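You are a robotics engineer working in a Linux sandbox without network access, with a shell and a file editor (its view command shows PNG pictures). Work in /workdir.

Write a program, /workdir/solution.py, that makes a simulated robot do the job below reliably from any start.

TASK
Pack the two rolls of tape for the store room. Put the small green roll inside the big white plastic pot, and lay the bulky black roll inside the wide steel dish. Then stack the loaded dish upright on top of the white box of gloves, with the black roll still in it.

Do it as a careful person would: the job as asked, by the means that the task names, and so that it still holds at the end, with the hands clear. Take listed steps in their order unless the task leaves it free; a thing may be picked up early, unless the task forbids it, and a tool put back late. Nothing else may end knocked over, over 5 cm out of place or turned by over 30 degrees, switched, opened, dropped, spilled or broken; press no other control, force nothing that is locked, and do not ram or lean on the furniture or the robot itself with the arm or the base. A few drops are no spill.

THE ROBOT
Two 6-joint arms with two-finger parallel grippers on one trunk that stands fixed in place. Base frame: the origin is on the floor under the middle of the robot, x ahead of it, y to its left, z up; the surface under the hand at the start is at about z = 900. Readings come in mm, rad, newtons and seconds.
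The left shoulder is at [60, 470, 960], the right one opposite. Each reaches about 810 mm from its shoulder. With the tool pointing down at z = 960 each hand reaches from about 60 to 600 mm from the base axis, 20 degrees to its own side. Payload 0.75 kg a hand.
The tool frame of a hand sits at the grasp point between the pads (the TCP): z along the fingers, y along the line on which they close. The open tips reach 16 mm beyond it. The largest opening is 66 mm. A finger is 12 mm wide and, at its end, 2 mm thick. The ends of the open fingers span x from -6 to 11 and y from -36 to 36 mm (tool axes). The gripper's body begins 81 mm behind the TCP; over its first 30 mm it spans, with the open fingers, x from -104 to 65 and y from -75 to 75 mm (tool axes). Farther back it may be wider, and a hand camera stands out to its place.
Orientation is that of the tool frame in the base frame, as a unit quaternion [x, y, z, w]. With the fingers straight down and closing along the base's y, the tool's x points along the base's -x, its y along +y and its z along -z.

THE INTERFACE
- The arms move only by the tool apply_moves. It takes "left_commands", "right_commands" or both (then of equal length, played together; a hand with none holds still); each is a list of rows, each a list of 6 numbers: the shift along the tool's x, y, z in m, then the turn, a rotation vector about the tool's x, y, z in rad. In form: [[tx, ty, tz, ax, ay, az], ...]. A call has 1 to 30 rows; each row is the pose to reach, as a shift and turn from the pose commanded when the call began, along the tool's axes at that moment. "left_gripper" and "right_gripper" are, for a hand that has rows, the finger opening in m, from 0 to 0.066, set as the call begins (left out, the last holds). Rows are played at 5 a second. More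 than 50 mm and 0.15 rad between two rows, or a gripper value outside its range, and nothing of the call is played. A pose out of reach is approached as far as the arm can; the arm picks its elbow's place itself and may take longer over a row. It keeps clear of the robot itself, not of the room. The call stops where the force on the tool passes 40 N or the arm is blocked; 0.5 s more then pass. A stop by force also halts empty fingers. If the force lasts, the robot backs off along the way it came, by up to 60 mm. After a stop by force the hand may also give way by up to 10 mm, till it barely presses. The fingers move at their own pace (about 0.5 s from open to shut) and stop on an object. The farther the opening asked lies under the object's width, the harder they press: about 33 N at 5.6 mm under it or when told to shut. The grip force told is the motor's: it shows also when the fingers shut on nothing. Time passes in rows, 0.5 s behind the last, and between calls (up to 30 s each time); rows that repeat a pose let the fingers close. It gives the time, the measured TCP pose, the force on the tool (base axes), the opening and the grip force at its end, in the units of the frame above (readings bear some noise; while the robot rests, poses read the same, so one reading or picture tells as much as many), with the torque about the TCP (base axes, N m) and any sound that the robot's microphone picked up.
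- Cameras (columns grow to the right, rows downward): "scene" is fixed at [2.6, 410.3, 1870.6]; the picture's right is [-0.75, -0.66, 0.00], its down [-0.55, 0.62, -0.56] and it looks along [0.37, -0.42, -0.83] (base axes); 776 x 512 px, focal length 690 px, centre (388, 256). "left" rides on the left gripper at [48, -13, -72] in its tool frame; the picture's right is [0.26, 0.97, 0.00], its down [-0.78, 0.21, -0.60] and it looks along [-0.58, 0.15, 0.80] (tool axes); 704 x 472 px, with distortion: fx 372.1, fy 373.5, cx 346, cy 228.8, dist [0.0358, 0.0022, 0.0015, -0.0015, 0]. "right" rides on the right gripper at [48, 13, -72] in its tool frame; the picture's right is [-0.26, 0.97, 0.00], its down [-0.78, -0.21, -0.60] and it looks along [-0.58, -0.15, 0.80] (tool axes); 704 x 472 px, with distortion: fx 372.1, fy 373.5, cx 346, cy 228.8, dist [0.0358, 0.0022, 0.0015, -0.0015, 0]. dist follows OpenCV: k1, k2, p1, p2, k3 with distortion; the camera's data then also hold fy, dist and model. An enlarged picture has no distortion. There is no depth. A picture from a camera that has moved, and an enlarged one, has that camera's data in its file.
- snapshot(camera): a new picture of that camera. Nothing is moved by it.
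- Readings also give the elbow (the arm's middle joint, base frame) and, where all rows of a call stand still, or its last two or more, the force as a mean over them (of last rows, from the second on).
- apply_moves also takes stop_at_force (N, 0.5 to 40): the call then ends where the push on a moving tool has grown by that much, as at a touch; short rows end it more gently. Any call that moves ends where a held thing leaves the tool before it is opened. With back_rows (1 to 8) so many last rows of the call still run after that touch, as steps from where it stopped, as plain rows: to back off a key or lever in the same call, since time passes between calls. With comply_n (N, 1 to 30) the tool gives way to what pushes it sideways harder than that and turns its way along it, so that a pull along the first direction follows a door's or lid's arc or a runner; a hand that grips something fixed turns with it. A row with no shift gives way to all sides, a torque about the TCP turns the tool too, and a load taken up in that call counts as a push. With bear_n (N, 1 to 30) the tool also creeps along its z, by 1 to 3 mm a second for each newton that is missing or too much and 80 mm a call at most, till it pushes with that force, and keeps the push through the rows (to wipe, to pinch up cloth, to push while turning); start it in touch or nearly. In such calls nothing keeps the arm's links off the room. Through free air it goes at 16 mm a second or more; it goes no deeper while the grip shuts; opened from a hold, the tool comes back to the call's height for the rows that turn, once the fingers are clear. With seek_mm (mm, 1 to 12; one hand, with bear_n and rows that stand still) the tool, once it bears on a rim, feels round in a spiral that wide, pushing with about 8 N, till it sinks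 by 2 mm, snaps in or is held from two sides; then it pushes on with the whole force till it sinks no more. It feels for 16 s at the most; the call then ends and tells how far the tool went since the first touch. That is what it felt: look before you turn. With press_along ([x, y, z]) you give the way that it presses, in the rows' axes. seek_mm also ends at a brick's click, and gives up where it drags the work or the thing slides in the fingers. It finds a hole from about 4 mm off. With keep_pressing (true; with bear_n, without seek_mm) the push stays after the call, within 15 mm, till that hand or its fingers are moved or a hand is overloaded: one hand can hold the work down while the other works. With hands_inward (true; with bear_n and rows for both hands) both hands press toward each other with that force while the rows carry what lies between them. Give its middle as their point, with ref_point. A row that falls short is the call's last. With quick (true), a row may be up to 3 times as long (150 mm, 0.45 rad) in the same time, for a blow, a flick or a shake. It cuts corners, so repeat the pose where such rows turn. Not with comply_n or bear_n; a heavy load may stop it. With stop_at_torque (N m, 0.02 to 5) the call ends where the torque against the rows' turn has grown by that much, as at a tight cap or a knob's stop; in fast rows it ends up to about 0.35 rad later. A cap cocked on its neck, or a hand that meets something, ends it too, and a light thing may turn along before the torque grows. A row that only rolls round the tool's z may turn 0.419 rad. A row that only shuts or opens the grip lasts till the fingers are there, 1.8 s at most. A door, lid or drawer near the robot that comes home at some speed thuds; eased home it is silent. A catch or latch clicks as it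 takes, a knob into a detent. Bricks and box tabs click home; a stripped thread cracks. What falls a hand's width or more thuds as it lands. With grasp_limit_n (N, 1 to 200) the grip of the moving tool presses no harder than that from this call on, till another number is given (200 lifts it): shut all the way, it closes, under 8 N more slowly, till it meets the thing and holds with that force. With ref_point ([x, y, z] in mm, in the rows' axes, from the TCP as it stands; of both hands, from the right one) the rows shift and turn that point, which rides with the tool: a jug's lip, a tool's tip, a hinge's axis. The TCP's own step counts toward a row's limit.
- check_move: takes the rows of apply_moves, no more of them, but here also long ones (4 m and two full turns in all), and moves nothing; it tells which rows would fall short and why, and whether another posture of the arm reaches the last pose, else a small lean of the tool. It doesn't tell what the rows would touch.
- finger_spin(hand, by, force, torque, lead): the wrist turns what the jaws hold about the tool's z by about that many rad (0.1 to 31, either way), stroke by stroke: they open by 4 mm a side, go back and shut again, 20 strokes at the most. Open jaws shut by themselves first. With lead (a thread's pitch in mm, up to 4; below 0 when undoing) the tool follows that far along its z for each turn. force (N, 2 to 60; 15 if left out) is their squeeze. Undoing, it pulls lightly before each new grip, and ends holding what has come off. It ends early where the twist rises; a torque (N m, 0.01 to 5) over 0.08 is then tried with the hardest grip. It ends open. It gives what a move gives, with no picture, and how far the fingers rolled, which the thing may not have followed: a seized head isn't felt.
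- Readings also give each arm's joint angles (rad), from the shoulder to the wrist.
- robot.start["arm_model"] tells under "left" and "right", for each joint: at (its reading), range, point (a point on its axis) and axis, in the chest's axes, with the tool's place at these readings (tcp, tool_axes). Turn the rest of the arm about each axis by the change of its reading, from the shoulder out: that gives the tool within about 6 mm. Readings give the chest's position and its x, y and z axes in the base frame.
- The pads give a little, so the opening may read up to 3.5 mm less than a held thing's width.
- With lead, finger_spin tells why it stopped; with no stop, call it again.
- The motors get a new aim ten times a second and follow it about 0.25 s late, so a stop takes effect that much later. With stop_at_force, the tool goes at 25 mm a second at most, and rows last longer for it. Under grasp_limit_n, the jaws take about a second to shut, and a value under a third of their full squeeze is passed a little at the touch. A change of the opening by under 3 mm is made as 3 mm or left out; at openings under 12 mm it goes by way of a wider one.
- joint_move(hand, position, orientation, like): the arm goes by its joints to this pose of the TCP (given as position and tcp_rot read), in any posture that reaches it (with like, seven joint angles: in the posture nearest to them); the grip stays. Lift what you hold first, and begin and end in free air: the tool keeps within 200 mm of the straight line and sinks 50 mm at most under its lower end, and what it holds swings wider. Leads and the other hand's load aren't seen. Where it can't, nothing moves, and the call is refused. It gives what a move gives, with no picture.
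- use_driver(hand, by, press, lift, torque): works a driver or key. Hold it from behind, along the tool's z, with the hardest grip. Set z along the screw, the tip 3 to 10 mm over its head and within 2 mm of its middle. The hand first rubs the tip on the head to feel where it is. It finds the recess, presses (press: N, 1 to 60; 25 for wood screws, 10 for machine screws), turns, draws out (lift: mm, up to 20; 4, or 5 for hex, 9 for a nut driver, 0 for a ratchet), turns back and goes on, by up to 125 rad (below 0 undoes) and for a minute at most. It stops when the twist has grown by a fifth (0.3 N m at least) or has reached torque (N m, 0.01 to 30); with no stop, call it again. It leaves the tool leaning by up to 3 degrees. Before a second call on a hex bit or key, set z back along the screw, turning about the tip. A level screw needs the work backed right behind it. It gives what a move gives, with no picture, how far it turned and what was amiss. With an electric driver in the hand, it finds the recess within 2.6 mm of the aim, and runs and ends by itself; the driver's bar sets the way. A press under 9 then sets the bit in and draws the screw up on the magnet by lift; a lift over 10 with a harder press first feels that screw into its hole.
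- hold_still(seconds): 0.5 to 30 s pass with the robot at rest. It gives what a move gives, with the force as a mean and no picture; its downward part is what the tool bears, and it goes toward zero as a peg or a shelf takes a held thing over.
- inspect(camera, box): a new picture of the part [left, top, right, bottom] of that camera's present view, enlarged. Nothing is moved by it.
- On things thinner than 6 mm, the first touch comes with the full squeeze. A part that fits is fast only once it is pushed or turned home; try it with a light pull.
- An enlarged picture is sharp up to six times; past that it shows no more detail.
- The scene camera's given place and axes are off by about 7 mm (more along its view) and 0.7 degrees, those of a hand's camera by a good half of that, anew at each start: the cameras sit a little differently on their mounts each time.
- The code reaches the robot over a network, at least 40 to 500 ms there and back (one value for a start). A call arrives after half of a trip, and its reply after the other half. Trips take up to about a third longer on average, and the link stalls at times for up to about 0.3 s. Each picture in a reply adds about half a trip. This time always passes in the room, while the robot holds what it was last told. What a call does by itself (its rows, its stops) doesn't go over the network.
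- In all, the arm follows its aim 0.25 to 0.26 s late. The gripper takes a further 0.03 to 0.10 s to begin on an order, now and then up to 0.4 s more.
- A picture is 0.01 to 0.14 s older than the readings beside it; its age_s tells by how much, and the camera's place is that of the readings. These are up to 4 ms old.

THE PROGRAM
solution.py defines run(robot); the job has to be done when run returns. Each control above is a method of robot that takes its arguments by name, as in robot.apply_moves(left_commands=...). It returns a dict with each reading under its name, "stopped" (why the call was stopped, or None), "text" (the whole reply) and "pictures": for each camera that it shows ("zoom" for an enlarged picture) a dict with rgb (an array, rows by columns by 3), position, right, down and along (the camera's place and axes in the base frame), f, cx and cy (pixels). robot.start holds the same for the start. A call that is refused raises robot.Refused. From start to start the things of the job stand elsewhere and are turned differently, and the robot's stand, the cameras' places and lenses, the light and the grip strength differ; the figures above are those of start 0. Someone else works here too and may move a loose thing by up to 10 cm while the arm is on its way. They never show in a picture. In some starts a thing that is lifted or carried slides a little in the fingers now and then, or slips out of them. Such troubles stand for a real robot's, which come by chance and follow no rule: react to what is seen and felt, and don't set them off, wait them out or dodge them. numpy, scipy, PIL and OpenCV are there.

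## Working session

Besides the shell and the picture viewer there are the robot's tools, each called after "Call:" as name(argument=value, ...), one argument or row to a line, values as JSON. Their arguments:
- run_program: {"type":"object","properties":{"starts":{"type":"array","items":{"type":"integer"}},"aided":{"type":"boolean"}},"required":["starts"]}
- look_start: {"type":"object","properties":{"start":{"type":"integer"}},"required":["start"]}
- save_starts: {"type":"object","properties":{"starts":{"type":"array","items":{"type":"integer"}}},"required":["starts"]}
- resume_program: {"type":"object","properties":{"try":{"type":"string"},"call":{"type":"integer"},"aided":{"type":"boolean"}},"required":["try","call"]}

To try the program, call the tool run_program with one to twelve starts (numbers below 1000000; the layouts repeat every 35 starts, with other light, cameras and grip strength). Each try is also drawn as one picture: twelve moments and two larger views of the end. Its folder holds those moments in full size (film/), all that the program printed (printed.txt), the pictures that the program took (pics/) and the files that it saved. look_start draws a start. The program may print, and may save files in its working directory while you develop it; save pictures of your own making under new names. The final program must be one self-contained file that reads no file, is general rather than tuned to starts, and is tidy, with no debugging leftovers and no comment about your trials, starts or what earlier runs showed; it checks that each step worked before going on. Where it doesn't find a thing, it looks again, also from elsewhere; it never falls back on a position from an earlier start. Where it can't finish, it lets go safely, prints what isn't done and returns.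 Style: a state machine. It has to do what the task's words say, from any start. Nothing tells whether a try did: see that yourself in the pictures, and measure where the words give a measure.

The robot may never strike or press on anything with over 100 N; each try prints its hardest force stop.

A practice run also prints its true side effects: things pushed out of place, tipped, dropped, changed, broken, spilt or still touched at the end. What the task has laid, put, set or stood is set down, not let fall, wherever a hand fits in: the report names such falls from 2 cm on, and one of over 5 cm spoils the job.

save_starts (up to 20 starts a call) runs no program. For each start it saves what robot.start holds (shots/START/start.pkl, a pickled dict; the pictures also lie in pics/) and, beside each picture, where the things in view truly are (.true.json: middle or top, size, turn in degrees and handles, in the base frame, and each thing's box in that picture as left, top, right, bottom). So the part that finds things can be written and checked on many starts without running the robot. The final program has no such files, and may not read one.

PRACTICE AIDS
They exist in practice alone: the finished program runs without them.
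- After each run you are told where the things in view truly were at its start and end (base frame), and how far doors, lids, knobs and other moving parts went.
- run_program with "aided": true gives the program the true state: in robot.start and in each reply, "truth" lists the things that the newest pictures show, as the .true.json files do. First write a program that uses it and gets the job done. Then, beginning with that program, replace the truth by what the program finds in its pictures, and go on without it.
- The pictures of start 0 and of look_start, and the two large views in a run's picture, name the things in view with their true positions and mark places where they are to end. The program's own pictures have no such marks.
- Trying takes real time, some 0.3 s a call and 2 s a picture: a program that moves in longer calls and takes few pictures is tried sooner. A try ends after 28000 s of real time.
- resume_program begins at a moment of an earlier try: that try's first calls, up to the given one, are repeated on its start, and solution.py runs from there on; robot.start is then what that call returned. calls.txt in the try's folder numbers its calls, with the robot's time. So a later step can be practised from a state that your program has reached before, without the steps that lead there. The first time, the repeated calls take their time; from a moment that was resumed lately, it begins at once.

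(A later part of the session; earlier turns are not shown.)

```bash
cd /workdir; cat src/c_arm.py src/d_bench.py
```

```text
# -------------------------------------------------------------------------------------- arms

DOWN = Rot.from_quat([0.0, 1.0, 0.0, 0.0])
CRUISE_Z = BENCH_Z + 190
FRICTION = 6.0
ROWS_IN_A_CALL = 24
TIP = np.array([3.4, 0.0, 16.0])
RAIL = np.array([(x, y, -73) for x in (-20, 20) for y in (-75, -38, 0, 38, 75)], float)
CAMERA_BLOCK = np.array([(x, y, -71) for x in (42, 63) for y in (-28, 28)], float)
HOUSING = np.array([(x, y, z) for x in (-104, -62) for y in (-24, 24) for z in (-94, -135)], float)
BODY = np.vstack([RAIL, CAMERA_BLOCK, HOUSING, ring(50, -130)[::3], ring(50, -200)[::3]])


def hand_points(gap):
    """Points on the outside of the hand, in the tool frame."""
    levels = [(3, 3, 16), (8, 13, -8), (15, 23, -30), (22, 28, -50)]
    return np.vstack([BODY, [finger_point(side, gap, s * x, y, z)
                             for x, y, z in levels for side in (-1, 1) for s in (-1, 1)]])


def rod(a, b, radius):
    ball = radius * unit(np.array([p for p in product((-1.0, 0.0, 1.0), repeat=3) if any(p)]))
    return np.vstack([a + ball, b + ball])


@dataclass(frozen=True)
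class Pose:
    position: np.ndarray
    rotation: Rot

    def moved(self, shift):
        return Pose(self.position + shift, self.rotation)

    def raised_to(self, height):
        return self.moved(UP * max(height - self.position[2], 0))

    def turn_to(self, other):
        return np.degrees((other.rotation * self.rotation.inv()).magnitude())

    def steps_to(self, other, count):
        turn = (other.rotation * self.rotation.inv()).as_rotvec()
        return [Pose(self.position + t * (other.position - self.position), Rot.from_rotvec(t * turn) * self.rotation)
                for t in np.linspace(0, 1, count + 1)[1:]]

    def to_base(self, points):
        return self.rotation.apply(points) + self.position

    def to_tool(self, points):
        return self.rotation.inv().apply(points - self.position)


class Link:
    """The robot's controls together with its newest readings."""

    def __init__(self, robot):
        self.robot = robot
        self.readings = robot.start

    def call(self, control, **arguments):
        try:
            reply = getattr(self.robot, control)(**arguments)
        except self.robot.Refused as refusal:
            raise Trouble(f"{control} was refused: {refusal}") from refusal
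        if "left_position" in reply:
            self.readings = reply
        return reply


class Arm:
    """One arm.  Its poses are the readings, corrected by the skew that its camera has measured."""

    def __init__(self, link, name):
        self.link, self.name = link, name
        self.side = 1 if name == "left" else -1
        start = link.robot.start
        model = start["arm_model"][name]
        shoulder, elbow, wrist = (np.array(model["point"][k]) for k in (1, 3, 5))
        self.shoulder = shoulder + start["chest position"]
        self.upper, self.fore = np.linalg.norm(elbow - shoulder), np.linalg.norm(wrist - elbow)
        self.hand = np.linalg.norm(model["tcp"] - wrist)
        self.camera = HandCamera(self.side)
        self.camera.calibrate(start["pictures"][name])
        self.skew, self.levelled = Rot.identity(), False
        self.aim = self._read_rotation()

    def _read(self, what):
        return np.array(self.link.readings[f"{self.name}_{what}"], float)

    def _read_rotation(self):
        return Rot.from_quat(self._read("tcp_rot"))

    @property
    def pose(self):
        return Pose(self._read("position"), self.skew * self._read_rotation())

    @property
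    def gap(self):
        return float(self._read("finger_gap"))

    def view(self):
        picture = self.link.call("snapshot", camera=self.name)["pictures"][self.name]
        return self.camera.view(picture, self.pose.position, self.pose.rotation, self.gap)

    def find(self, view, shape, near, span):
        """The best fit of a thing in a view of the hand's camera, whose tilt and height are not quite known."""
        here, fits = self.pose.position, []
        tilts = [Rot.from_rotvec((3 if self.levelled else 4.5) * s, degrees=True) for s in SPOKES[::12]]

        def merit(fit):
            upright = fit.swung(turn_onto(fit.up, UP), here)
            return fit.quality - 0.01 * np.clip(abs(upright.foot[2] - near.foot[2]) - 3, 0, 15)

        for rise, tilt in product((0, -8, 8), [Rot.identity(), *tilts]):
            guess = near.moved(rise * UP).swung(tilt, here)
            fit = locate(view, shape, guess, span, 12.0, 5.0, near.turn + np.array(shape.turn_play))
            if fit:
                fits += [fit, refine(view, shape, refine(view, shape, fit, 12.0, 5.0, reach=10.0), 12.0, 5.0)]
                if max(map(merit, fits)) > 0.85:
                    break
        return max(fits, key=merit, default=None)

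    def level_by(self, up):
        """Correct the skew by a direction just seen that is known to be upward; gives the correction."""
        turn = turn_onto(up, UP)
        self.skew, self.levelled = turn * self.skew, True
        return turn

    def posture(self, pose):
        """Shoulder-to-wrist distance, bend of the wrist, roll of the hand, elbow and wrist for a pose."""
        _, across, axis = (self.skew.as_matrix().T @ pose.rotation.as_matrix()).T
        wrist = pose.position - self.hand * axis
        distance = np.linalg.norm(wrist - self.shoulder)
        line = (wrist - self.shoulder) / distance
        run = min((distance ** 2 + self.upper ** 2 - self.fore ** 2) / (2 * distance), self.upper)
        elbow = self.shoulder + run * line + np.sqrt(self.upper ** 2 - run ** 2) * unit(UP - line[2] * line)
        hinge = unit(np.cross(wrist - elbow, axis))
        roll = np.degrees(np.arctan2(np.cross(hinge, across) @ axis, hinge @ across))
        return distance, angle_between(wrist - elbow, axis), roll, elbow, wrist

    def solids(self, pose):
        """Convex pieces that cover the arm in a pose."""
        *_, elbow, wrist = self.posture(pose)
        return [rod(self.shoulder, elbow, 50), rod(elbow, wrist, 55), rod(wrist, pose.to_base(-110 * UP), 50),
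                pose.to_base(np.vstack([HOUSING, RAIL - 25 * UP, RAIL])),
                pose.to_base(np.vstack([CAMERA_BLOCK, CAMERA_BLOCK - 35 * UP])),
                pose.to_base(np.vstack(finger_solids(self.gap)))]

    def slack(self, pose, most_roll=168.0):
        """How far a pose lies inside the arm's limits: 25 is ample, and below 0 it is outside.

        The elbow has to stay well bent, since friction reads as a great force along a stretched arm.
        """
        distance, bend, roll, _, _ = self.posture(pose)
        return min(0.35 * (self.upper + self.fore - 10 - distance), distance - 170,
                   3 * (123 - bend), 3 * (bend - 15), 3 * (most_roll - abs(roll)))

    def leaned(self, rotation, towards, degrees):
        """A rotation of the hand, with the fingers tipped away from the shoulder and towards a point."""
        return Rot.from_rotvec(unit(np.cross(towards - self.shoulder, UP)) * degrees, degrees=True) * rotation

    def within_reach(self, pose):
        """The pose, with the hand leaning as far as it takes to reach it."""
        best, most = pose, -np.inf
        for lean in range(0, 61, 3):
            trial = Pose(pose.position, self.leaned(pose.rotation, pose.position, lean))
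            slack = self.slack(trial, most_roll=np.inf)
            if slack > most:
                best, most = trial, slack
            if most > 20:
                break
        return best

    def between(self, a, b, count):
        """Poses from a to b on a straight line, with the hand rolling the way that its joint allows."""
        leans = [turn_onto(-UP, p.rotation.apply(UP)) for p in (a, b)]
        turns = []
        for pose, lean in zip((a, b), leans):
            turn = bearing((lean.inv() * pose.rotation).apply([-1.0, 0, 0]))
            natural = bearing(pose.position - self.shoulder) - self.posture(pose)[2]
            turns.append(natural + (turn - natural + 180) % 360 - 180)
        return [Pose(a.position + t * (b.position - a.position),
                     Rot.from_rotvec((1 - t) * leans[0].as_rotvec() + t * leans[1].as_rotvec())
                     * yaw(turns[0] + t * (turns[1] - turns[0])) * DOWN)
                for t in np.linspace(0, 1, count + 1)[1:]]

    def line(self, a, b, step, turn_step, lean):
        """Poses from a to b, no more than a step and a turn apart."""
        turn = sum(p.turn_to(q) for p, q in pairwise([a] + self.between(a, b, 4)))
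        poses = self.between(a, b, 1 + int(max(np.linalg.norm(b.position - a.position) / step, turn / turn_step)))
        if lean:
            poses = [self.within_reach(p) for p in poses[:-1]] + [b]
        return [pose for p, q in pairwise([a] + poses) for pose in p.steps_to(q, 1 + int(p.turn_to(q) / turn_step))]

    def play(self, poses, gap=None):
        """Send poses as rows, each as a change from the pose now read, which makes up for the soft joints."""
        here = self.pose
        for first in range(0, len(poses), ROWS_IN_A_CALL):
            chunk = poses[first:first + ROWS_IN_A_CALL]
            turns = [self.skew.inv() * p.rotation * here.rotation.inv() * self.skew for p in chunk]
            rows = [[*(self.aim.inv().apply(p.position - here.position) / 1000),
                     *self.aim.inv().apply(turn.as_rotvec())] for p, turn in zip(chunk, turns)]
            arguments = {f"{self.name}_commands": [[float(v) for v in row] for row in rows]}
            if gap is not None:
                arguments[f"{self.name}_gripper"] = min(gap, OPEN) / 1000
            stopped = self.link.call("apply_moves", **arguments)["stopped"]
            self.aim, here = turns[-1] * self.aim, chunk[-1]
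            if stopped or (self.aim * self._read_rotation().inv()).magnitude() > np.radians(5):
                self.aim = self._read_rotation()
            if stopped:
                raise Trouble(f"the {self.name} arm was stopped: {stopped}")

    def move(self, *targets, step=30.0, turn_step=7.0, gap=None, lean=False):
        poses = [self.pose]
        for target in targets:
            poses += self.line(poses[-1], target, step, turn_step, lean)
        self.play(poses[1:] + poses[-1:], gap)

    def travel(self, goal):
        """Take the empty hand to a pose, above all that stands on the bench, and open it."""
        if self.pose.position[2] < CRUISE_Z - 20:
            self.move(self.within_reach(self.pose.raised_to(CRUISE_Z)), step=18.0, lean=True)
        self.move(self.within_reach(goal.raised_to(CRUISE_Z)), step=35.0, gap=OPEN, lean=True)
        if goal.position[2] < CRUISE_Z:
            self.move(goal, step=15.0, lean=True)

    def settle(self, target):
        for _ in range(4):
            if np.linalg.norm(self.pose.position - target.position) < 1.5:
                break
            self.move(target, step=4.0, turn_step=2.0)

    def feel_way(self, poses, back, weight=0.0):
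        """Go through poses that lead against the direction back; tells whether a touch has ended that.

        Friction shows as force too and may stall the hand for a moment.  So a touch is a push far
        beyond the usual one, or a lesser push that holds the hand back twice over.
        """
        pushes = [FRICTION - weight]
        for pose in poses:
            usual = max(np.median(pushes), pushes[0])
            for _ in range(2):
                self.move(pose, step=5.0, turn_step=2.0)
                push, lag = self._read("ft_force") @ back, (self.pose.position - pose.position) @ back
                if push > usual + 10:
                    return True
                if push < usual + 3 or lag < 1.5:
                    break
            else:
                return True
            pushes.append(push)
        return False

    def set_gap(self, gap):
        self.play([self.pose] * 6, gap)


# ------------------------------------------------------------------------------------- bench

WORK_AREA = np.array([(x, y, BENCH_Z + 20) for x in range(260, 661, 50) for y in range(-480, 481, 60)])


class Bench:
    """Where the things are, kept up to date with the scene camera.

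    That camera's mounting is uncertain, so it is shifted till it agrees with the working hand.
    """

    def __init__(self, link, arms):
        self.link, self.arms = link, arms
        self.places = {}
        self.in_scene = {}
        self.shift, self.paired = np.zeros(3), False
        self.clutter = np.zeros((0, 4))
        self.scene = View(link.robot.start["pictures"]["scene"])

    @property
    def dish_loaded(self):
        roll, dish = self.places.get(BLACK), self.places.get(DISH)
        return bool(roll and dish and apart(roll.foot, dish.foot) < 60)

    def looks_of(self, shape):
        return BLACK_FACE if shape is BLACK and self.dish_loaded else shape

    def forget(self, *shapes):
        for shape in shapes:
            self.places.pop(shape, None)
            self.in_scene.pop(shape, None)

    def columns(self, without=()):
        """The known things as upright cylinders."""
        columns = [np.zeros((0, 4))]
        for shape, place in self.places.items():
            if shape not in without:
                middles = place.to_base(shape.columns[:, :3] * (1, 1, 0))
                columns.append(np.column_stack([middles[:, :2], shape.columns[:, 2],
                                                place.foot[2] + shape.columns[:, 3]]))
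        return np.vstack(columns)

    def in_front_of(self, shape, place, eye):
        """The other things that may hide part of a thing from an eye."""
        def distance(s, p):
            return np.linalg.norm(p.at(s.height) - eye)

        return [p.to_base(s.hull) for s, p in self.places.items()
                if s is not shape and (s, shape) != (DISH, BLACK) and place.foot[2] < p.foot[2] + s.height - 15
                and (distance(s, p) < distance(shape, place) or (s, shape) == (BLACK, DISH))]

    def pair(self, shape, by_hand):
        """Shift the scene camera, and all that it has seen, so that it sees a thing where the hand does.

        Unless the camera sees the thing at this moment, a wide difference means that the thing was moved.
        """
        in_view = shape in self.refresh([shape])
        if shape in self.in_scene:
            error = (by_hand.foot - self.in_scene[shape].foot) * (1, 1, 0)
            if np.linalg.norm(self.shift + error) < 48 and (in_view or not self.paired or np.linalg.norm(error) < 22):
                self.shift, self.paired = self.shift + error, True
                self.in_scene = {s: p.moved(error) for s, p in self.in_scene.items()}
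                self.clutter = self.clutter + (*error, 0)
                self.places.update(self.in_scene)
            else:
                del self.in_scene[shape]
        self.places[shape] = by_hand

    def refresh(self, shapes, load=()):
        """Check that things are still in their places and search for those that are not; gives those seen."""
        self.scene = View(self.link.call("snapshot", camera="scene")["pictures"]["scene"])
        self.scene.origin += self.shift
        robot = [solid for arm in self.arms for solid in arm.solids(arm.pose)] + list(load)
        seen = []
        for shape in shapes:
            known = self.in_scene.get(shape) or self.places.get(shape)
            fit = known and self._fit(self.scene, robot, shape, known, 10 if shape in self.in_scene else 30)
            if not (fit and fit.quality > 0.55 and fit.seen > 0.3):
                fit = self._search(robot, shape)
            if fit:
                if not known or fit.seen > 0.6 or (fit.quality > 0.7 and apart(fit.foot, known.foot) > 30):
                    self._note(shape, fit)
                elif apart(fit.foot, known.foot) > 15:
                    continue
                seen.append(shape)
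            elif known and self._share_in_view(robot, shape, known) > 0.7:
                self.forget(shape)
        if self.dish_loaded and self.places[BLACK] is self.in_scene.get(BLACK):
            floor = self.places[DISH].foot[2] + DISH.floor
            self.places[BLACK] = self.in_scene[BLACK] = self._along_sight(self.places[BLACK], BLACK, floor)
        return seen

    def map_clutter(self):
        view = self.scene.without([solid for arm in self.arms for solid in arm.solids(arm.pose)], 20)
        self.clutter = clutter(view.without([p.to_base(s.hull) for s, p in self.places.items()], 8))

    def hidden_by(self, arm, pose):
        """The share of the work area that an arm would hide from the scene camera."""
        return 1 - self.scene.without(arm.solids(pose), 25).sees(self.scene.project(WORK_AREA)).mean()

    def _masked(self, view, robot, shape, place):
        return view.without(robot, 8 if self.paired else 15).without(self.in_front_of(shape, place, view.origin), 2)

    def _share_in_view(self, robot, shape, place):
        view = self._masked(self.scene, robot, shape, place)
        return view.sees(view.project(place.to_base(shape.hull[shape.hull[:, 2] > 0]))).mean()

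    def _fit(self, view, robot, shape, near, span):
        fit = locate(self._masked(view, robot, shape, near), self.looks_of(shape), replace(near, up=UP), span, 4.0, 0.7)
        return fit and self._along_sight(replace(fit, up=UP), shape, near.foot[2])

    def _along_sight(self, place, shape, height):
        """The place that looks the same to the scene camera, but stands at another height."""
        sight = place.at(shape.height) - self.scene.origin
        return place.moved(sight * (height - place.foot[2]) / sight[2])

    def _zoom(self, shape, place):
        pixels = self.scene.project(place.to_base(shape.hull))
        size = np.array(self.scene.usable.shape[::-1])
        half = size * min(max(0.75 * (np.ptp(pixels, axis=0) / size).max(), 0.09), 0.45)
        middle = np.clip((pixels.min(axis=0) + pixels.max(axis=0)) / 2, half, size - half)
        box = [int(v) for v in (*(middle - half), *(middle + half))]
        view = View(self.link.call("inspect", camera="scene", box=box)["pictures"]["zoom"], self.scene.white)
        view.origin += self.shift
        return view

    def _has_room(self, shape, place):
        others = self.columns(without=(shape, BLACK, DISH) if shape in (BLACK, DISH) else (shape,))
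        return room(place.at(15)[None], others)[0] > 0.5 * shape.radius

    def _search(self, robot, shape):
        """Look for a thing all over the bench and on the box, and make sure of it in an enlarged picture."""
        view, candidates = self.scene.without(robot, 8), []
        if shape is DISH and BLACK in self.places:
            view = view.without([self.places[BLACK].to_base(BLACK.hull)], 2)
        for height in [BENCH_Z] + [BENCH_Z + BOX.height] * (shape in (GREEN, BLACK, DISH)):
            for place in survey(view, BLACK_FACE if shape is BLACK else shape, height):
                place = self._resting(shape, place)
                if place and self._has_room(shape, place):
                    candidates.append(self._fit(self.scene, robot, shape, place, 6))
        best = None
        for place in sorted(filter(None, candidates), key=lambda p: -p.quality)[:3]:
            if place.quality > 0.3 and not (best and best.quality > 0.72):
                fit = self._fit(self._zoom(shape, place), robot, shape, place, 10)
                if fit and fit.seen > 0.3 and fit.quality > (best.quality if best else 0.58):
                    best = fit
        return best

    def _resting(self, shape, place):
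        """A candidate at the height of what would bear it there, or None where it would float."""
        if shape is BLACK and DISH in self.places:
            inside = self._along_sight(place, shape, self.places[DISH].foot[2] + DISH.floor)
            if apart(inside.foot, self.places[DISH].foot) < 20:
                return inside
        on_box = BOX in self.places and room(place.at(-10)[None], self.columns(without=set(self.places) - {BOX}))[0] < 0
        return place if on_box or place.foot[2] < BENCH_Z + 20 else None

    def _note(self, shape, fit):
        before = self.in_scene.get(shape) or self.places.get(shape)
        if shape not in self.in_scene or apart(fit.foot, before.foot) > 6:
            self.in_scene[shape] = fit
        if before is None or apart(fit.foot, before.foot) > 6:
            self.places[shape] = fit
```

```bash
cd /workdir; cat src/e_plan.py
```

```text
# ----------------------------------------------------------------------------------- errands

AZIMUTHS = range(0, 360, 15)
PITCHES = (0, -12, 12, -24, 24, -36, 36, -46, 46)


@dataclass(frozen=True)
class Stance:
    """Where on a round wall the hand stands, which finger is outside, and how it leans along the wall."""
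    azimuth: float
    side: int
    pitch: float


@dataclass(frozen=True)
class Grip:
    """A pinch on the wall of a round thing, with one finger inside and one outside."""
    radius: float
    height: float
    depth: float
    flare: float
    slope: float
    wall: float
    entry_gap: float
    release_gap: float

    def rotation(self, stance):
        outward, flare = heading(stance.azimuth), np.radians(self.flare)
        along = -np.cos(flare) * UP - np.sin(flare) * outward
        across = stance.side * (np.cos(flare) * outward - np.sin(flare) * UP)
        upright = Rot.from_matrix(np.column_stack([np.cross(across, along), across, along]))
        return upright * Rot.from_euler("y", stance.pitch, degrees=True)

    def back(self, stance):
        """The direction in which the fingers slide off the wall."""
        return unit(UP + np.tan(np.radians(self.slope)) * heading(stance.azimuth))

    def pose(self, place, stance, off=0.0):
        tilt = turn_onto(UP, place.up)
        rotation = tilt * self.rotation(stance)
        pinch = self.radius * heading(stance.azimuth) + self.height * UP + off * self.back(stance)
        return Pose(place.foot + tilt.apply(pinch) - rotation.apply(TIP - self.depth / 2 * UP), rotation)

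    def holds(self, gap):
        return 0.5 * self.wall < gap < self.wall + 5


class Errand:
    """Taking a thing to a target and leaving it there.

    The landmark is what the hand looks at first, and the descent lists the heights over the
    final pose that the hand feels its way through.
    """
    may_lean, speed, weight = False, 18.0, 0.0

    def stances(self, picked):
        return [replace(picked, azimuth=azimuth) for azimuth in AZIMUTHS]

    def pose(self, arm, target, stance, height):
        return self.grip.pose(Place(target.foot + (self.rest + height) * UP, UP), stance)

    def way_out(self, arm, target, stance):
        return [arm.pose.moved(self.grip.back(stance) * (self.grip.depth + 30))]

    def picked_at(self, bench, place):
        """Make use of the close look that the hand has had at the thing."""

    def arrived(self, touched, left):
        return touched and left < self.early


class GreenIntoPot(Errand):
    """The hand goes in till its body is just over the rim, which is as deep as it fits."""
    words = "putting the green roll inside the pot"
    thing, target, carried, landmark = GREEN, POT, (GREEN,), GREEN
    may_lean = True
    grip = Grip(radius=24.2, height=12.5, depth=13, flare=0, slope=0, wall=13.4, entry_gap=38, release_gap=21)
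    hover, descent, early = 125, (112, 102, 92, 82, 60, 40, 24, 14, 8, 4, 0), 12

    def stances(self, picked):
        return [Stance(azimuth, picked.side, pitch) for azimuth in AZIMUTHS for pitch in (0, -7, 7, -14, 14, -22, 22)]

    def pose(self, arm, target, stance, height):
        rotation = self.grip.rotation(stance)
        depth = rotation.apply(np.vstack([RAIL, CAMERA_BLOCK]))[:, 2].min()
        level = target.foot[2] + POT.height + 1.5 - depth + height
        middle = np.array([TIP[0], -9.0 * stance.side, np.interp(height, (0, 100), (-15, 12))])

        def centred(rotation):
            return Pose(np.append((target.foot - rotation.apply(middle))[:2], level), rotation)

        return centred(arm.within_reach(centred(rotation)).rotation if height else rotation)

    def way_out(self, arm, target, stance):
        return [self.pose(arm, target, stance, height) for height in (20, 50, 85, self.hover)]

    def picked_at(self, bench, place):
        """The roll tells how high the bench is to this hand."""
        pot = bench.places[POT]
        bench.places[POT] = pot.moved((np.clip(place.foot[2], BENCH_Z - 5, BENCH_Z + 8) - pot.foot[2]) * UP)

    def arrived(self, touched, left):
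        return left < self.early

    def expect(self, bench):
        """Note where the thing should be after it was let go."""

    def seems_done(self, bench):
        return False


class BlackIntoDish(Errand):
    words = "laying the black roll inside the dish"
    thing, target, carried, landmark = BLACK, DISH, (BLACK,), DISH
    rest, weight = DISH.floor, 2.0
    grip = Grip(radius=47.7, height=32.0, depth=32, flare=0, slope=0, wall=18.9, entry_gap=40, release_gap=28)
    hover, descent, early = 66, (50, 40, 31, 25, 19, 14, 10, 7, 4, 1, -2, -5, -8, -11, -14), 10

    def expect(self, bench):
        bench.places[BLACK] = bench.places[DISH].moved(DISH.floor * UP)

    def seems_done(self, bench):
        return bench.dish_loaded

    def is_done(self, bench):
        if not bench.dish_loaded:
            return False
        roll, dish = bench.places[BLACK], bench.places[DISH]
        return roll.tilt < 8 and np.linalg.norm(roll.foot - dish.at(DISH.floor)) < 11


class DishOntoBox(Errand):
    """The hand flares out more than the wall does, which makes up for the sag of the loaded dish."""
    words = "stacking the loaded dish on the box of gloves"
    thing, target, carried, landmark = DISH, BOX, (DISH, BLACK), BOX
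    rest, weight, speed = BOX.height, 4.5, 14.0
    grip = Grip(radius=69.5, height=30.2, depth=25, flare=26, slope=19, wall=2.4, entry_gap=14, release_gap=15)
    hover, descent, early = 42, (33, 26, 20, 15, 11, 8, 5, 2, -1, -4, -7, -10, -13, -16, -19), 18

    def pose(self, arm, target, stance, height):
        """The dish lands on its far side first, and at the end of the arm's reach it goes a little nearer."""
        strain = np.clip((18 - arm.slack(super().pose(arm, target, stance, self.hover))) / 7, 0, 1)
        corner = np.sign(target.rotation.inv().apply(arm.shoulder - target.foot)) * (20, 6, 0)
        pose = super().pose(arm, target.moved(strain * target.rotation.apply(corner)), stance, height)
        dip = np.interp(height, (15, self.hover), (5, 0)) * np.cross(heading(stance.azimuth), UP)
        return Pose(pose.position, Rot.from_rotvec(dip, degrees=True) * pose.rotation)

    def expect(self, bench):
        bench.places[DISH] = Place(bench.places[BOX].at(BOX.height), UP)
        bench.places[BLACK] = bench.places[DISH].moved(DISH.floor * UP)

    def _offset(self, bench):
        box = bench.places[BOX]
        return np.abs(box.rotation.inv().apply(bench.places[DISH].foot - box.at(BOX.height)))

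    def seems_done(self, bench):
        return (self._offset(bench) < (BOX.length / 2, BOX.width / 2, 25)).all()

    def is_done(self, bench):
        return bench.dish_loaded and bench.places[DISH].tilt < 6 and (self._offset(bench) < (42, 24, 15)).all()


# ---------------------------------------------------------------------------------- planning

IMPOSSIBLE = 1000.0
SIGHT = unit(np.array([-0.32, 0.0, 0.95]))


def cheapest(options):
    return min(options, key=lambda option: option[0])


class Planner:
    """Chooses poses and routes of one arm by their cost in reach and in room."""

    def __init__(self, bench, arm):
        self.bench, self.arm = bench, arm

    def cost(self, poses, points, known):
        total = 0.0
        for pose in poses:
            slack = self.arm.slack(pose)
            outline = pose.to_base(points)
            clear = min(room(outline, known).min(), pose.to_base(BODY)[:, 2].min() - BENCH_Z)
            nearby = self.bench.clutter[apart(self.bench.clutter, pose.position) < 200]
            total += (0.11 * np.clip(25 - slack, 0, 40) ** 2 + 0.06 * max(30 - clear, 0) ** 2
                      + 0.15 * np.maximum(20 - room(outline, nearby), 0).sum()
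                      + IMPOSSIBLE * (slack < 0 or clear < 0))
        return total

    def placing(self, errand, picked, load=np.zeros((0, 3))):
        """The cost and the stance for leaving a thing that was picked in a stance."""
        target = self.bench.places[errand.target]
        points = np.vstack([hand_points(errand.grip.release_gap), load])
        known = self.bench.columns(without=(errand.target, errand.thing, BLACK))

        def cost(stance):
            low = errand.pose(self.arm, target, stance, 0)
            if self.arm.slack(low) < 0:
                return 3 * IMPOSSIBLE
            turn = abs((stance.azimuth - picked.azimuth + 180) % 360 - 180)
            high = errand.pose(self.arm, target, stance, errand.hover)
            return self.cost([low, high], points, known) + 0.02 * turn + 1.5 * (low.position[2] - lowest)

        stances = errand.stances(picked)
        lowest = errand.pose(self.arm, target, stances[0], 0).position[2]
        return cheapest((cost(stance), stance) for stance in stances)

    def picking(self, errand):
        """The cost and the stance for picking a thing, with that of leaving it at the target included."""
        grip, place = errand.grip, self.bench.places[errand.thing]
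        nested = errand.thing in (BLACK, DISH) and self.bench.dish_loaded
        known = self.bench.columns(without=(BLACK, DISH) if nested else (errand.thing,))
        narrow, wide = hand_points(grip.entry_gap), hand_points(OPEN)

        def cost(stance):
            low, hover = grip.pose(place, stance), grip.pose(place, stance, grip.depth + 30)
            if self.arm.slack(low) < 0:
                return 3 * IMPOSSIBLE
            higher = self.arm.within_reach(hover.moved(60 * UP))
            return self.cost([low], narrow, known) + self.cost([hover, higher], wide, known) + 0.012 * stance.pitch ** 2

        best = (np.inf, None)
        for pitch, side in product(PITCHES, (1, -1)):
            stances = [Stance(azimuth, side, pitch) for azimuth in AZIMUTHS]
            price, stance = cheapest((cost(stance), stance) for stance in stances)
            if price < best[0]:
                best = cheapest([best, (price + self.placing(errand, stance)[0], stance)])
        return best

    def viewpoints(self, shape, like):
        """Poses from which the hand's camera has a clear view of a thing, first those turned like a given one."""
        top = self.bench.places[shape].at(shape.height)
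        known = self.bench.columns(without=(BLACK, DISH, BOX) if shape in (BLACK, DISH, BOX) else (shape,))
        upright = turn_onto(like.apply(UP), -UP) * like

        def option(turn, lean):
            rotation = self.arm.leaned(yaw(turn) * upright, top, lean)
            sight = rotation.apply(SIGHT)
            pose = Pose(top - sight * max(175, (CRUISE_Z - top[2]) / max(-sight[2], 0.4)), rotation)
            ray = np.linspace(top, pose.to_base(self.arm.camera.origin), 12)[2:]
            return (self.cost([pose], BODY, known) + np.maximum(30 - room(ray, known), 0).max()
                    + 0.05 * abs(turn) + 0.15 * lean + 0.4 * max(angle_between(sight, -UP) - 20, 0)), pose

        options = [cheapest(option(turn, lean) for lean in range(0, 50, 8)) for turn in range(-135, 181, 45)]
        return [pose for cost, pose in sorted(options, key=lambda option: option[0]) if cost < IMPOSSIBLE]

    def glance(self, errand, stance, load, view):
        """A pose near the hover from which enough of the target shows, in a view masked like the present one."""
        target, here = self.bench.places[errand.target], self.arm.pose
        hover = errand.pose(self.arm, target, stance, errand.hover)
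        outline = target.to_base(np.vstack([edge.points for edge in errand.target.edges(1000 * UP)]))
        points, known = np.vstack([hand_points(errand.grip.wall), load]), self.bench.columns()

        def option(shift):
            pose = hover.moved(shift)
            shown = view.sees(view.project(here.to_base(pose.to_tool(outline)))).mean()
            return 100 * max(0.25 - shown, 0) + 0.1 * np.linalg.norm(shift) + self.cost([pose], points, known), pose

        asides = [np.zeros(3)] + [distance * s for distance in (25, 50, 75) for s in SPOKES[::6]]
        return cheapest(option(aside + rise * UP) for aside in asides for rise in (0, 30))[1]

    def route(self, errand, goal, load):
        """Waypoints that take a load to a goal as low and as straight as there is room for."""
        start, points = self.arm.pose, np.vstack([hand_points(errand.grip.wall), load])
        known = self.bench.columns(without=(errand.thing,))
        middle = self.arm.between(start, goal, 2)[0]
        aside = np.cross(UP, heading(bearing(goal.position - start.position)))

        def reachable(pose):
            return self.arm.within_reach(pose) if errand.may_lean else pose

        options = []
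        for rise, detour, stay_high in product((0, 30, 60, 90, 120), (0, -70, 70, -140, 140), (False, True)):
            height = max(start.position[2], goal.position[2]) + rise
            bias = 0.25 * rise + 0.06 * abs(detour)
            if (stay_high and not rise) or (options and bias > min(option[0] for option in options)):
                continue
            waypoints = [reachable(p.raised_to(height)) for p in (start, middle.moved(detour * aside), goal)]
            waypoints = waypoints[:2 + stay_high] + [goal]
            poses = [p for a, b in zip([start] + waypoints, waypoints)
                     for p in self.arm.line(a, b, 25.0, 20.0, errand.may_lean)]
            options.append((0.3 * self.cost(poses, points, known) + bias, waypoints))
        cost, waypoints = cheapest(options)
        if cost > IMPOSSIBLE:
            raise Trouble(f"there is no free way for the {errand.thing.name}")
        return waypoints

    def free_spot(self, errand, origin, picked, load):
        """A place at or near the origin where a load can be set down, and the stance for that."""
        points, known = np.vstack([hand_points(errand.grip.release_gap), load]), self.bench.columns()
        known = known[known[:, 3] > origin.foot[2] + 12]
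        options = []
        for shift in [np.zeros(3)] + [r * s for r in (40, 80) for s in SPOKES[::9] if origin.foot[2] < BENCH_Z + 30]:
            spot = Place(origin.foot + shift, UP)
            for stance in Errand.stances(errand, picked)[::2]:
                poses = [errand.grip.pose(spot.moved(height * UP), stance) for height in (0, 45)]
                ahead_of_edge = 2 * max(min(origin.foot[0], 320) - spot.foot[0], 0)
                options.append((self.cost(poses, points, known) + 0.5 * np.linalg.norm(shift) + ahead_of_edge, spot, stance))
        return cheapest(options)[1:]

    def parking(self):
        """A pose beside the work area where the arm hides least from the scene camera."""
        turns = [yaw(self.arm.side * swing) for swing in (0, 40, 80)]
        poses = [Pose(self.arm.shoulder + turn.apply([240.0, 0, 200]), turn * DOWN) for turn in turns]
        return min(poses, key=lambda pose: self.bench.hidden_by(self.arm, pose))
```

```bash
cd /workdir; cat src/f_job.py; cat dev/trace.py; cat dev/sum.py
```

```text
# ----------------------------------------------------------------------------- state machine

class State(Enum):
    SURVEY = auto()
    SEARCH = auto()
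    PREVIEW = auto()
    PICK = auto()
    CARRY = auto()
    AIM = auto()
    SET_DOWN = auto()
    CHECK = auto()
    RECOVER = auto()
    PUT_BACK = auto()
    ABANDON = auto()
    FINISH = auto()
    END = auto()


LOOKOUTS = [(x, y) for y in (260, 60, 430) for x in (340, 480)]
TRIES_FOR_AN_ERRAND = 8


class Job:
    """Works through the errands in their order.  Each state's method returns the next state."""

    def __init__(self, robot):
        self.link = Link(robot)
        self.arms = [Arm(self.link, name) for name in ("left", "right")]
        self.bench = Bench(self.link, self.arms)
        self.errands = [GreenIntoPot(), BlackIntoDish(), DishOntoBox()]
        self.done = set()
        self.setbacks = {errand: 0 for errand in self.errands}
        self.errand, self.arm = self.errands[0], self.arms[0]
        self.stance = self.load = self.origin = self.doubted = None

    def run(self):
        state = State.SURVEY
        while state is not State.END:
            try:
                state = getattr(self, state.name.lower())()
            except Trouble as trouble:
                print(f"While {self.errand.words}: {trouble}.")
                self.setbacks[self.errand] += 1
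                if self.setbacks[self.errand] < TRIES_FOR_AN_ERRAND + 4:
                    state = State.RECOVER
                else:
                    state = State.END if state is State.ABANDON else State.ABANDON
        missing = [errand.words for errand in self.errands if errand not in self.done]
        print("Not done: " + "; ".join(missing) + "." if missing else "All done.")

    @property
    def planner(self):
        return Planner(self.bench, self.arm)

    # The states.

    def survey(self):
        """Clear the scene camera's view, see where everything is, and take up the first errand left."""
        _, black, dish = self.errands
        self.park()
        self.bench.refresh(self.loose_things())
        self.bench.map_clutter()
        if not self.bench.dish_loaded:
            self.done -= {black, dish}
        left = [e for e in self.errands if e not in self.done and self.setbacks[e] < TRIES_FOR_AN_ERRAND]
        if not left or (left[0] is dish and black not in self.done):
            return State.END
        self.errand = left[0]
        if not {self.errand.thing, self.errand.target} <= set(self.bench.places):
            return State.SEARCH
        self.arm = min(self.arms, key=lambda arm: Planner(self.bench, arm).picking(self.errand)[0])
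        return State.PREVIEW

    def search(self):
        """Look with the hands for what the scene camera has not found."""
        errand, places = self.errand, self.bench.places
        arms = sorted(self.arms, key=lambda arm: apart(arm.shoulder, places[errand.target].foot)
                      if errand.target in places else 0)
        self.arm = arms[0]
        if errand.target is POT and POT in places and self.see_green_in_pot():
            self.done.add(errand)
            return State.SURVEY
        for self.arm in arms:
            for x, y in LOOKOUTS:
                self.arm.travel(self.arm.within_reach(Pose(np.array([x, y * self.arm.side, CRUISE_Z + 110]), DOWN)))
                view = self.arm.view()
                for shape in {errand.thing, errand.target} - set(places):
                    self.discover(view, shape)
                if {errand.thing, errand.target} <= set(places):
                    return State.SURVEY
            self.park()
        raise Trouble("a thing is nowhere to be seen")

    def preview(self):
        """Measure a landmark with the empty hand, and bring the scene camera into line with that hand."""
        errand = self.errand
        _, stance = self.planner.picking(errand)
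        if errand.landmark is errand.target:
            _, stance = self.planner.placing(errand, stance)
        self.bench.pair(errand.landmark, self.look_at(errand.landmark, errand.grip.rotation(stance)))
        return State.CHECK if errand.seems_done(self.bench) else State.PICK

    def pick(self):
        """Look from afar and from close by, pinch the thing's wall, and lift it a little."""
        arm, errand, grip = self.arm, self.errand, self.errand.grip
        _, self.stance = self.planner.picking(errand)
        place = self.look_at(errand.thing, grip.rotation(self.stance))
        cost, self.stance = self.planner.picking(errand)
        if cost > IMPOSSIBLE:
            raise Trouble(f"the {errand.thing.name} is out of reach")
        arm.travel(grip.pose(place, self.stance, grip.depth + 30))
        place = self.measure(errand.thing, 14)
        if place is None:
            raise Trouble(f"the {errand.thing.name} is no longer under the hand")

        entry = grip.pose(place, self.stance, grip.depth + 14)
        arm.move(entry, step=6.0, gap=grip.entry_gap)
        arm.settle(entry)
        place = place.moved(self.last_look(errand.carried[-1]))
        *way_in, pinch = (grip.pose(place, self.stance, off) for off in (grip.depth + 3, grip.depth - 6, 7, 0))
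        if not arm.feel_way([*way_in, pinch], grip.back(self.stance)):
            arm.settle(pinch)
        elif arm.pose.position[2] > pinch.position[2] + 8:
            raise Trouble(f"a finger has met the top of the {errand.thing.name}")
        arm.set_gap(0.0)
        if not grip.holds(arm.gap):
            raise Trouble(f"the fingers have not closed on the wall of the {errand.thing.name}")

        self.origin = place
        errand.picked_at(self.bench, place)
        self.load = np.vstack([pinch.to_tool(self.bench.places[s].to_base(s.hull)) for s in errand.carried])
        self.bench.forget(*errand.carried)
        arm.move(pinch.moved(38 * UP), step=6.0, lean=errand.may_lean)
        self.require_hold()
        return State.CARRY

    def carry(self):
        """Bring the load to the target, so far aside that the hand's camera can see past it."""
        errand = self.errand
        self.watch_with_load(self.loose_things())
        cost, self.stance = self.planner.placing(errand, self.stance, self.load)
        if cost > IMPOSSIBLE:
            raise Trouble(f"the {errand.target.name} is out of reach")
        self.convey(self.planner.glance(errand, self.stance, self.load, self.view_past_load()))
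        return State.AIM

    def aim(self):
        """Make sure that the target has stayed in its place, and line the load up with it.

        If neither camera sees it, the load is put back for a clear look, but only once for the same place.
        """
        errand, places = self.errand, self.bench.places
        before = places[errand.target]
        seen = self.see_target_past_load() or errand.target in self.watch_with_load([errand.target])
        if not seen and not (self.doubted and apart(self.doubted.foot, before.foot) < 20):
            self.doubted = before
            raise Trouble(f"the {errand.target.name} is not seen under the hand")
        if apart(before.foot, places[errand.target].foot) > 20:
            self.setbacks[errand] += 1
            return State.CARRY if self.setbacks[errand] < TRIES_FOR_AN_ERRAND else State.RECOVER
        hover = errand.pose(self.arm, places[errand.target], self.stance, errand.hover)
        self.convey(hover)
        self.arm.settle(hover)
        return State.SET_DOWN

    def set_down(self):
        """Lower the load till it is borne, let go, and draw the fingers out."""
        arm, errand, target = self.arm, self.errand, self.bench.places[self.errand.target]
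        over, final = (errand.pose(arm, target, self.stance, height) for height in (errand.hover, 0))
        descent = [errand.pose(arm, target, self.stance, height) for height in errand.descent]
        touched = arm.feel_way(descent, UP, errand.weight)
        self.require_hold()
        if not (errand.arrived(touched, arm.pose.position[2] - final.position[2]) or touched and self.see_roll_seated()):
            arm.move(over, step=8.0, lean=errand.may_lean)
            raise Trouble(f"the {errand.thing.name} has not come to rest at the height expected")
        self.let_go(errand.way_out(arm, target, self.stance))
        errand.expect(self.bench)
        return State.CHECK

    def check(self):
        """See with the hand's camera that the thing lies where it belongs."""
        errand = self.errand
        if self.see_green_in_pot() if errand.target is POT else self.see_dish_in_order() or self.see_dish_in_order():
            self.done.add(errand)
            return State.FINISH if len(self.done) == len(self.errands) else State.SURVEY
        if errand.seems_done(self.bench):
            self.setbacks[errand] += 1
            return State.PICK if self.setbacks[errand] < TRIES_FOR_AN_ERRAND else State.SURVEY
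        raise Trouble(f"the {errand.thing.name} is not where it belongs")

    def recover(self):
        """After a trouble, set down what the hand still holds, or free the empty hand, and begin anew."""
        arm, grip = self.arm, self.errand.grip
        self.link.call("hold_still", seconds=1.5)
        if self.load is not None and grip.holds(arm.gap):
            return State.PUT_BACK
        self.load = None
        if self.stance and arm.pose.position[2] < CRUISE_Z - 20:
            arm.set_gap(max(arm.gap, grip.release_gap))
            arm.move(arm.pose.moved(40 * grip.back(self.stance)), step=8.0, lean=True)
        return State.SURVEY

    def put_back(self):
        """Return the load to a free spot at or near the place where it was picked."""
        arm, errand, grip = self.arm, self.errand, self.errand.grip
        spot, self.stance = self.planner.free_spot(errand, self.origin, self.stance, self.load)
        self.convey(grip.pose(spot.moved(45 * UP), self.stance))
        arm.feel_way([grip.pose(spot.moved(h * UP), self.stance) for h in range(30, -19, -4)], UP, errand.weight)
        self.let_go([arm.pose.moved(grip.back(self.stance) * (grip.depth + 30))])
        return State.SURVEY

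    def abandon(self):
        """Out of tries, lower what the hand holds till it is borne, and let go."""
        if self.load is not None:
            here = self.arm.pose
            drop = here.to_base(self.load)[:, 2].min() - BENCH_Z
            self.arm.feel_way([here.moved(-h * UP) for h in np.arange(5, drop + 15, 5)], UP, self.errand.weight)
            self.let_go([self.arm.pose.moved(50 * UP)])
        return State.FINISH

    def finish(self):
        self.park()
        return State.END

    # Moving.

    def park(self):
        for arm in self.arms:
            pose = Planner(self.bench, arm).parking()
            if np.linalg.norm(arm.pose.position - pose.position) > 30:
                arm.travel(pose)

    def convey(self, goal):
        waypoints = self.planner.route(self.errand, goal, self.load)
        self.arm.move(*waypoints, step=self.errand.speed, turn_step=5.0, lean=self.errand.may_lean)
        self.require_hold()

    def let_go(self, way_out):
        self.arm.set_gap(self.errand.grip.release_gap)
        self.load = None
        self.arm.move(*way_out, step=8.0)

    # Checking.

    def require(self, *shapes):
        for shape in shapes:
            if shape not in self.bench.places:
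                raise Trouble(f"the {shape.name} is no longer where it was")

    def require_hold(self):
        if not self.errand.grip.holds(self.arm.gap):
            raise Trouble(f"the {self.errand.thing.name} has slipped from the fingers")

    # Looking.

    def loose_things(self):
        """What the scene camera can be expected to see."""
        hidden = list(self.errand.carried) if self.load is not None else []
        hidden += [GREEN] if self.errands[0] in self.done else []
        return [shape for shape in (BLACK, DISH, BOX, POT, GREEN) if shape not in hidden]

    def look_at(self, shape, like):
        """Measure a thing from above; where that fails, from another side and over a wider span."""
        self.require(shape)
        place = None
        for pose, span in zip(self.planner.viewpoints(shape, like), (50, 110, 110)):
            self.arm.travel(pose)
            place = self.measure(shape, span)
            if place and self.arm.camera.measured:
                break
        if place is None:
            raise Trouble(f"the {self.arm.name} hand does not see the {shape.name} where it was")
        return place

    def measure(self, shape, span):
        """Fit a thing in a picture of the empty hand, and level the arm by it; gives None if it is not there.

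        A loaded dish is found by way of its roll.
        """
        arm, places = self.arm, self.bench.places
        view = arm.view()
        first = BLACK if shape is DISH and self.bench.dish_loaded else shape
        fits = {first: self.spot(view, first, places[first], span)}
        if fits[first] is None:
            return None
        if first is not shape:
            fits[DISH] = self.dish_round(view, fits[BLACK], span)
            if fits[DISH] is None:
                return None
        clear = fits[first].quality > 0.65 and fits[first].seen > 0.4
        if clear and fits[first].tilt < (4.5 if arm.levelled and first is not shape else 9.0):
            turn = arm.level_by(fits[first].up)
            fits = {s: fit.swung(turn, arm.pose.position) for s, fit in fits.items()}
        places.update(fits)
        return places[shape]

    def last_look(self, shape):
        """From just over a thing, how far it lies from its noted place."""
        place, view = self.bench.places[shape], self.arm.view()
        view = view.without(self.bench.in_front_of(shape, place, view.origin), 2)
        fit = refine(view, BLACK_FACE if shape is BLACK else shape, place, 5.0, 0.7)
        if fit.seen > 0.15 and (fit.quality < 0.3 or apart(fit.foot, place.foot) > 7):
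            raise Trouble(f"the {shape.name} has moved under the hand")
        return (fit.at(shape.height) - place.at(shape.height)) * (fit.quality > 0.85 and fit.seen > 0.3)

    def spot(self, view, shape, near, span):
        view = view.without(self.bench.in_front_of(shape, near, view.origin), 2)
        place = self.arm.find(view, self.bench.looks_of(shape), near, span)
        return place if place and place.quality > 0.5 and place.seen > 0.25 else None

    def dish_round(self, view, roll, span):
        """The dish in which a roll has just been seen."""
        places, view = self.bench.places, view.without([roll.to_base(BLACK.hull)], 2)
        offset = (places[DISH].foot - places[BLACK].foot) * (1, 1, 0) if span < 20 else np.zeros(3)
        near = replace(roll, foot=roll.at(-DISH.floor) + offset)
        fit = locate(view, DISH, near, 4 if span < 20 else 8, 1.0, 0.5)
        if fit and fit.quality > 0.6 and fit.seen > 0.15:
            return fit
        return near if span < 20 else self.spot(view, DISH, replace(near, up=UP), 30)

    def discover(self, view, shape):
        for candidate in survey(view, shape):
            place = self.spot(view, shape, candidate, 30)
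            if place and place.quality > 0.65 and place.seen > 0.5:
                turn = turn_onto(place.up, UP) if place.tilt < 9 else Rot.identity()
                self.bench.places[shape] = place.swung(turn, self.arm.pose.position)
                return

    def view_past_load(self):
        return self.arm.view().without([self.arm.pose.to_base(self.load)], 3)

    def see_target_past_load(self):
        """Tells whether the hand sees the target in its place.  The pot shows well enough to improve the aim."""
        shape, places = self.errand.target, self.bench.places
        aim = places[shape]
        fit = locate(self.view_past_load(), shape, aim, 28, 4.0, 1.0, aim.turn + np.array(shape.turn_play))
        if not (fit and fit.quality > 0.55 and fit.seen > 0.12):
            return False
        if shape is POT:
            places[shape] = aim.moved((fit.at(POT.height) - aim.foot) * (1, 1, 0))
        return shape is POT or apart(fit.foot, aim.foot) < 18

    def see_green_in_pot(self):
        pot = self.bench.places[POT]
        floor = pot.to_base(np.vstack([ring(radius, POT.floor + GREEN.height) for radius in range(10, 50, 5)]))
        for pose in self.planner.viewpoints(POT, self.arm.pose.rotation)[:3]:
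            self.arm.travel(pose)
            view = self.arm.view()
            pixels = view.project(floor)
            if ((view.sample(view.tones["green"], pixels) > 0.12) & view.sees(pixels)).mean() > 0.06:
                return True
        return False

    def see_dish_in_order(self):
        self.look_at(DISH, self.arm.pose.rotation)
        return self.errand.is_done(self.bench)

    def see_roll_seated(self):
        """Tells whether the hand sees the black roll flat and at its final height, though the load has slid."""
        errand = self.errand
        if BLACK not in errand.carried:
            return False
        height = self.bench.places[errand.target].foot[2] + errand.rest + DISH.floor * (errand.thing is DISH)
        middle = self.arm.pose.to_base(self.load).mean(axis=0)
        fit = locate(self.arm.view(), BLACK_FACE, Place(np.append(middle[:2], height), UP), 16, 8.0, 4.0)
        return bool(fit and fit.quality > 0.7 and fit.seen > 0.3 and fit.tilt < 7 and fit.foot[2] < height + 10)

    def watch_with_load(self, shapes):
        """Refresh the places with the scene camera; gives the things seen."""
        target, places = self.errand.target, self.bench.places
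        before = places[target]
        seen = self.bench.refresh(shapes, [self.arm.pose.to_base(self.load)])
        self.require(target)
        if places[target] is not before and places[target].seen < 0.6:
            raise Trouble(f"the {target.name} has been moved and is half hidden")
        return seen


def run(robot):
    Job(robot).run()


# ---- development tracing
import sys as _sys
np.set_printoptions(suppress=True,precision=1,linewidth=200)
_NAMES={'green roll':'insulating tape','pot':'waste water pot','black roll':'duct tape','dish':'steel parts dish','box of gloves':'box of nitrile gloves'}
_S={'n':0,'truth':{}}
def _fmt(p): return 'None' if not p else '%s tilt%.1f q%.2f s%.2f'%(p.foot,p.tilt,p.quality,p.seen)
def _wrap(cls,name,before=None,after=None):
    f=getattr(cls,name)
    def g(self,*a,**k):
        if before: before(self,*a,**k)
        r=f(self,*a,**k)
        if after: after(self,r,*a,**k)
        return r
    setattr(cls,name,g)
def _call(self,r,control,**k):
    _S['n']+=1
    for t in r.get('truth',[]) or []: _S['truth'][t['name']]=t
    for h in ('left','right'):
        if h+'_commands' in k:
            e=np.degrees(r[h+'_joint angles'][3]); f=np.linalg.norm(r[h+'_ft_force']); _S.setdefault(h,[]).append((e,f))
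            if e<45 or f>32: print('   [%d] elbow %.0f F %.0f'%(_S['n'],e,f))
    if r.get('stopped'): print('   STOP',r['stopped'])
    for l in r['text'].splitlines():
        if 'sound' in l.lower() or 'thud' in l.lower(): print('   SOUND',l[:150])
_wrap(Link,'call',after=_call)
def _tr(shape):
    t=_S['truth'].get(_NAMES[shape.name])
    return '' if not t else ' TRUE %s z%s t%s'%(t['centre'][:2],t['foot_top_z'][0],t['tilt'])
for _st in State:
    if _st is not State.END:
        _wrap(Job,_st.name.lower(),before=lambda s,_st=_st:print('[%d] t%.0f %s %s %s'%(_S['n'],s.link.readings['t'],_st.name,s.errand.thing.name,s.arm.name),s.stance if _st.name in('CARRY','SET_DOWN') else ''))
_wrap(Arm,'find',after=lambda s,r,v,sh,near,span:print('   [%d] hand'%_S['n'],sh.name,_fmt(r),'near',near.foot,_tr(sh)))
_wrap(Bench,'_note',before=lambda s,sh,f:print('   scene',sh.name,_fmt(f),_tr(sh)) if (sh not in s.in_scene or apart(f.foot,s.in_scene[sh].foot)>6) else None)
_wrap(Bench,'_search',after=lambda s,r,robot,sh:print('   [%d] search'%_S['n'],sh.name,'none') if r is None else None)
_wrap(Bench,'pair',after=lambda s,r,sh,p:print('   shift',s.shift))
_ofit=Bench._fit
def _fit(self,view,robot,shape,near,span):
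    r=_ofit(self,view,robot,shape,near,span)
    if view is not self.scene and (not r or r.quality<.72): print('   [%d] zoom'%_S['n'],shape.name,_fmt(r))
    return r
Bench._fit=_fit
_oloc=locate
def locate(view,shape,near,span,*a):
    r=_oloc(view,shape,near,span,*a)
    if a[:2] in ((4.0,1.0),(1.0,0.5),(8.0,4.0)): print('   [%d] confirm'%_S['n'],shape.name,_fmt(r),'aim',near.foot,span,_tr(shape))
    return r
_ofeel=Arm.feel_way
def _feel(self,poses,back,limit=0.0):
    log=[];mv=self.move;last=[0]
    def m(p,**k):
        last[0]=p;mv(p,**k);log.append('%.0f:%.1f/%.0f'%(p.position[2],(self.pose.position-p.position)@back,self._read('ft_force')@back))
        if limit>4 and 'truth' in self.link.robot.start:
            self.link.call('snapshot',camera='scene'); t=_S['truth'][_NAMES['dish']]; log[-1]+='(%d,t%d)'%(t['centre'][2]-21,t['tilt'])
    self.move=m
    try: r=_ofeel(self,poses,back,limit)
    finally: del self.move
    print('   feel',r,' '.join(log),'xy',(self.pose.position-last[0].position)[:2]);return r
Arm.feel_way=_feel
_wrap(Arm,'set_gap',after=lambda s,r,g:print('   gap %.1f grip %.0f'%(s.gap,s._read('grip_force')),s.pose.position))
def _hold(self):
    if 'truth' in self.link.robot.start: self.link.call('snapshot',camera='scene')
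    print('   hold gap %.1f'%self.arm.gap,self.arm.pose.position,_tr(self.errand.thing),_tr(self.errand.target))
_wrap(Job,'require_hold',before=_hold)
_oref=refine
def refine(view,shape,start,h,t,*a,**k):
    r=_oref(view,shape,start,h,t,*a,**k)
    if _sys._getframe(1).f_code.co_name=='last_look': print('   [%d] last'%_S['n'],shape.name,_fmt(r),'d',r.foot-start.foot)
    return r
_wrap(Planner,'glance',after=lambda s,r,e,st,l,v:print('   glance',r.position-e.pose(s.arm,s.bench.places[e.target],st,e.hover).position))
_orun=run
def run(robot):
    import io,contextlib
    buf=io.StringIO()
    try:
        with contextlib.redirect_stdout(buf): _orun(robot)
    finally:
        for h in ('left','right'):
            if h in _S:
                a=np.array(_S[h]); buf.write('  %s: min elbow %.0f maxF %.0f F*sin p90 %.1f max %.1f\n'%(h,a[:,0].min(),a[:,1].max(),*np.percentile(a[:,1]*np.sin(np.radians(a[:,0]/2)),[90,100])))
        open('trace.txt','w').write(buf.getvalue())
        print('\n'.join(l for l in buf.getvalue().splitlines() if l[:1] not in ' ['))
# sum.py batch : compact digest of traces
import sys,glob,re
for f in sorted(glob.glob(f'/workdir/runs/{sys.argv[1]}_start*/trace.txt')):
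    print('==',f.split('/')[-2])
    L=open(f).read().splitlines(); pat=sys.argv[2] if len(sys.argv)>2 else 'While|STOP|SOUND|elbow|done'
    for l in L:
        if re.search(pat,l): print(l[:int(sys.argv[3]) if len(sys.argv)>3 else 200])
```

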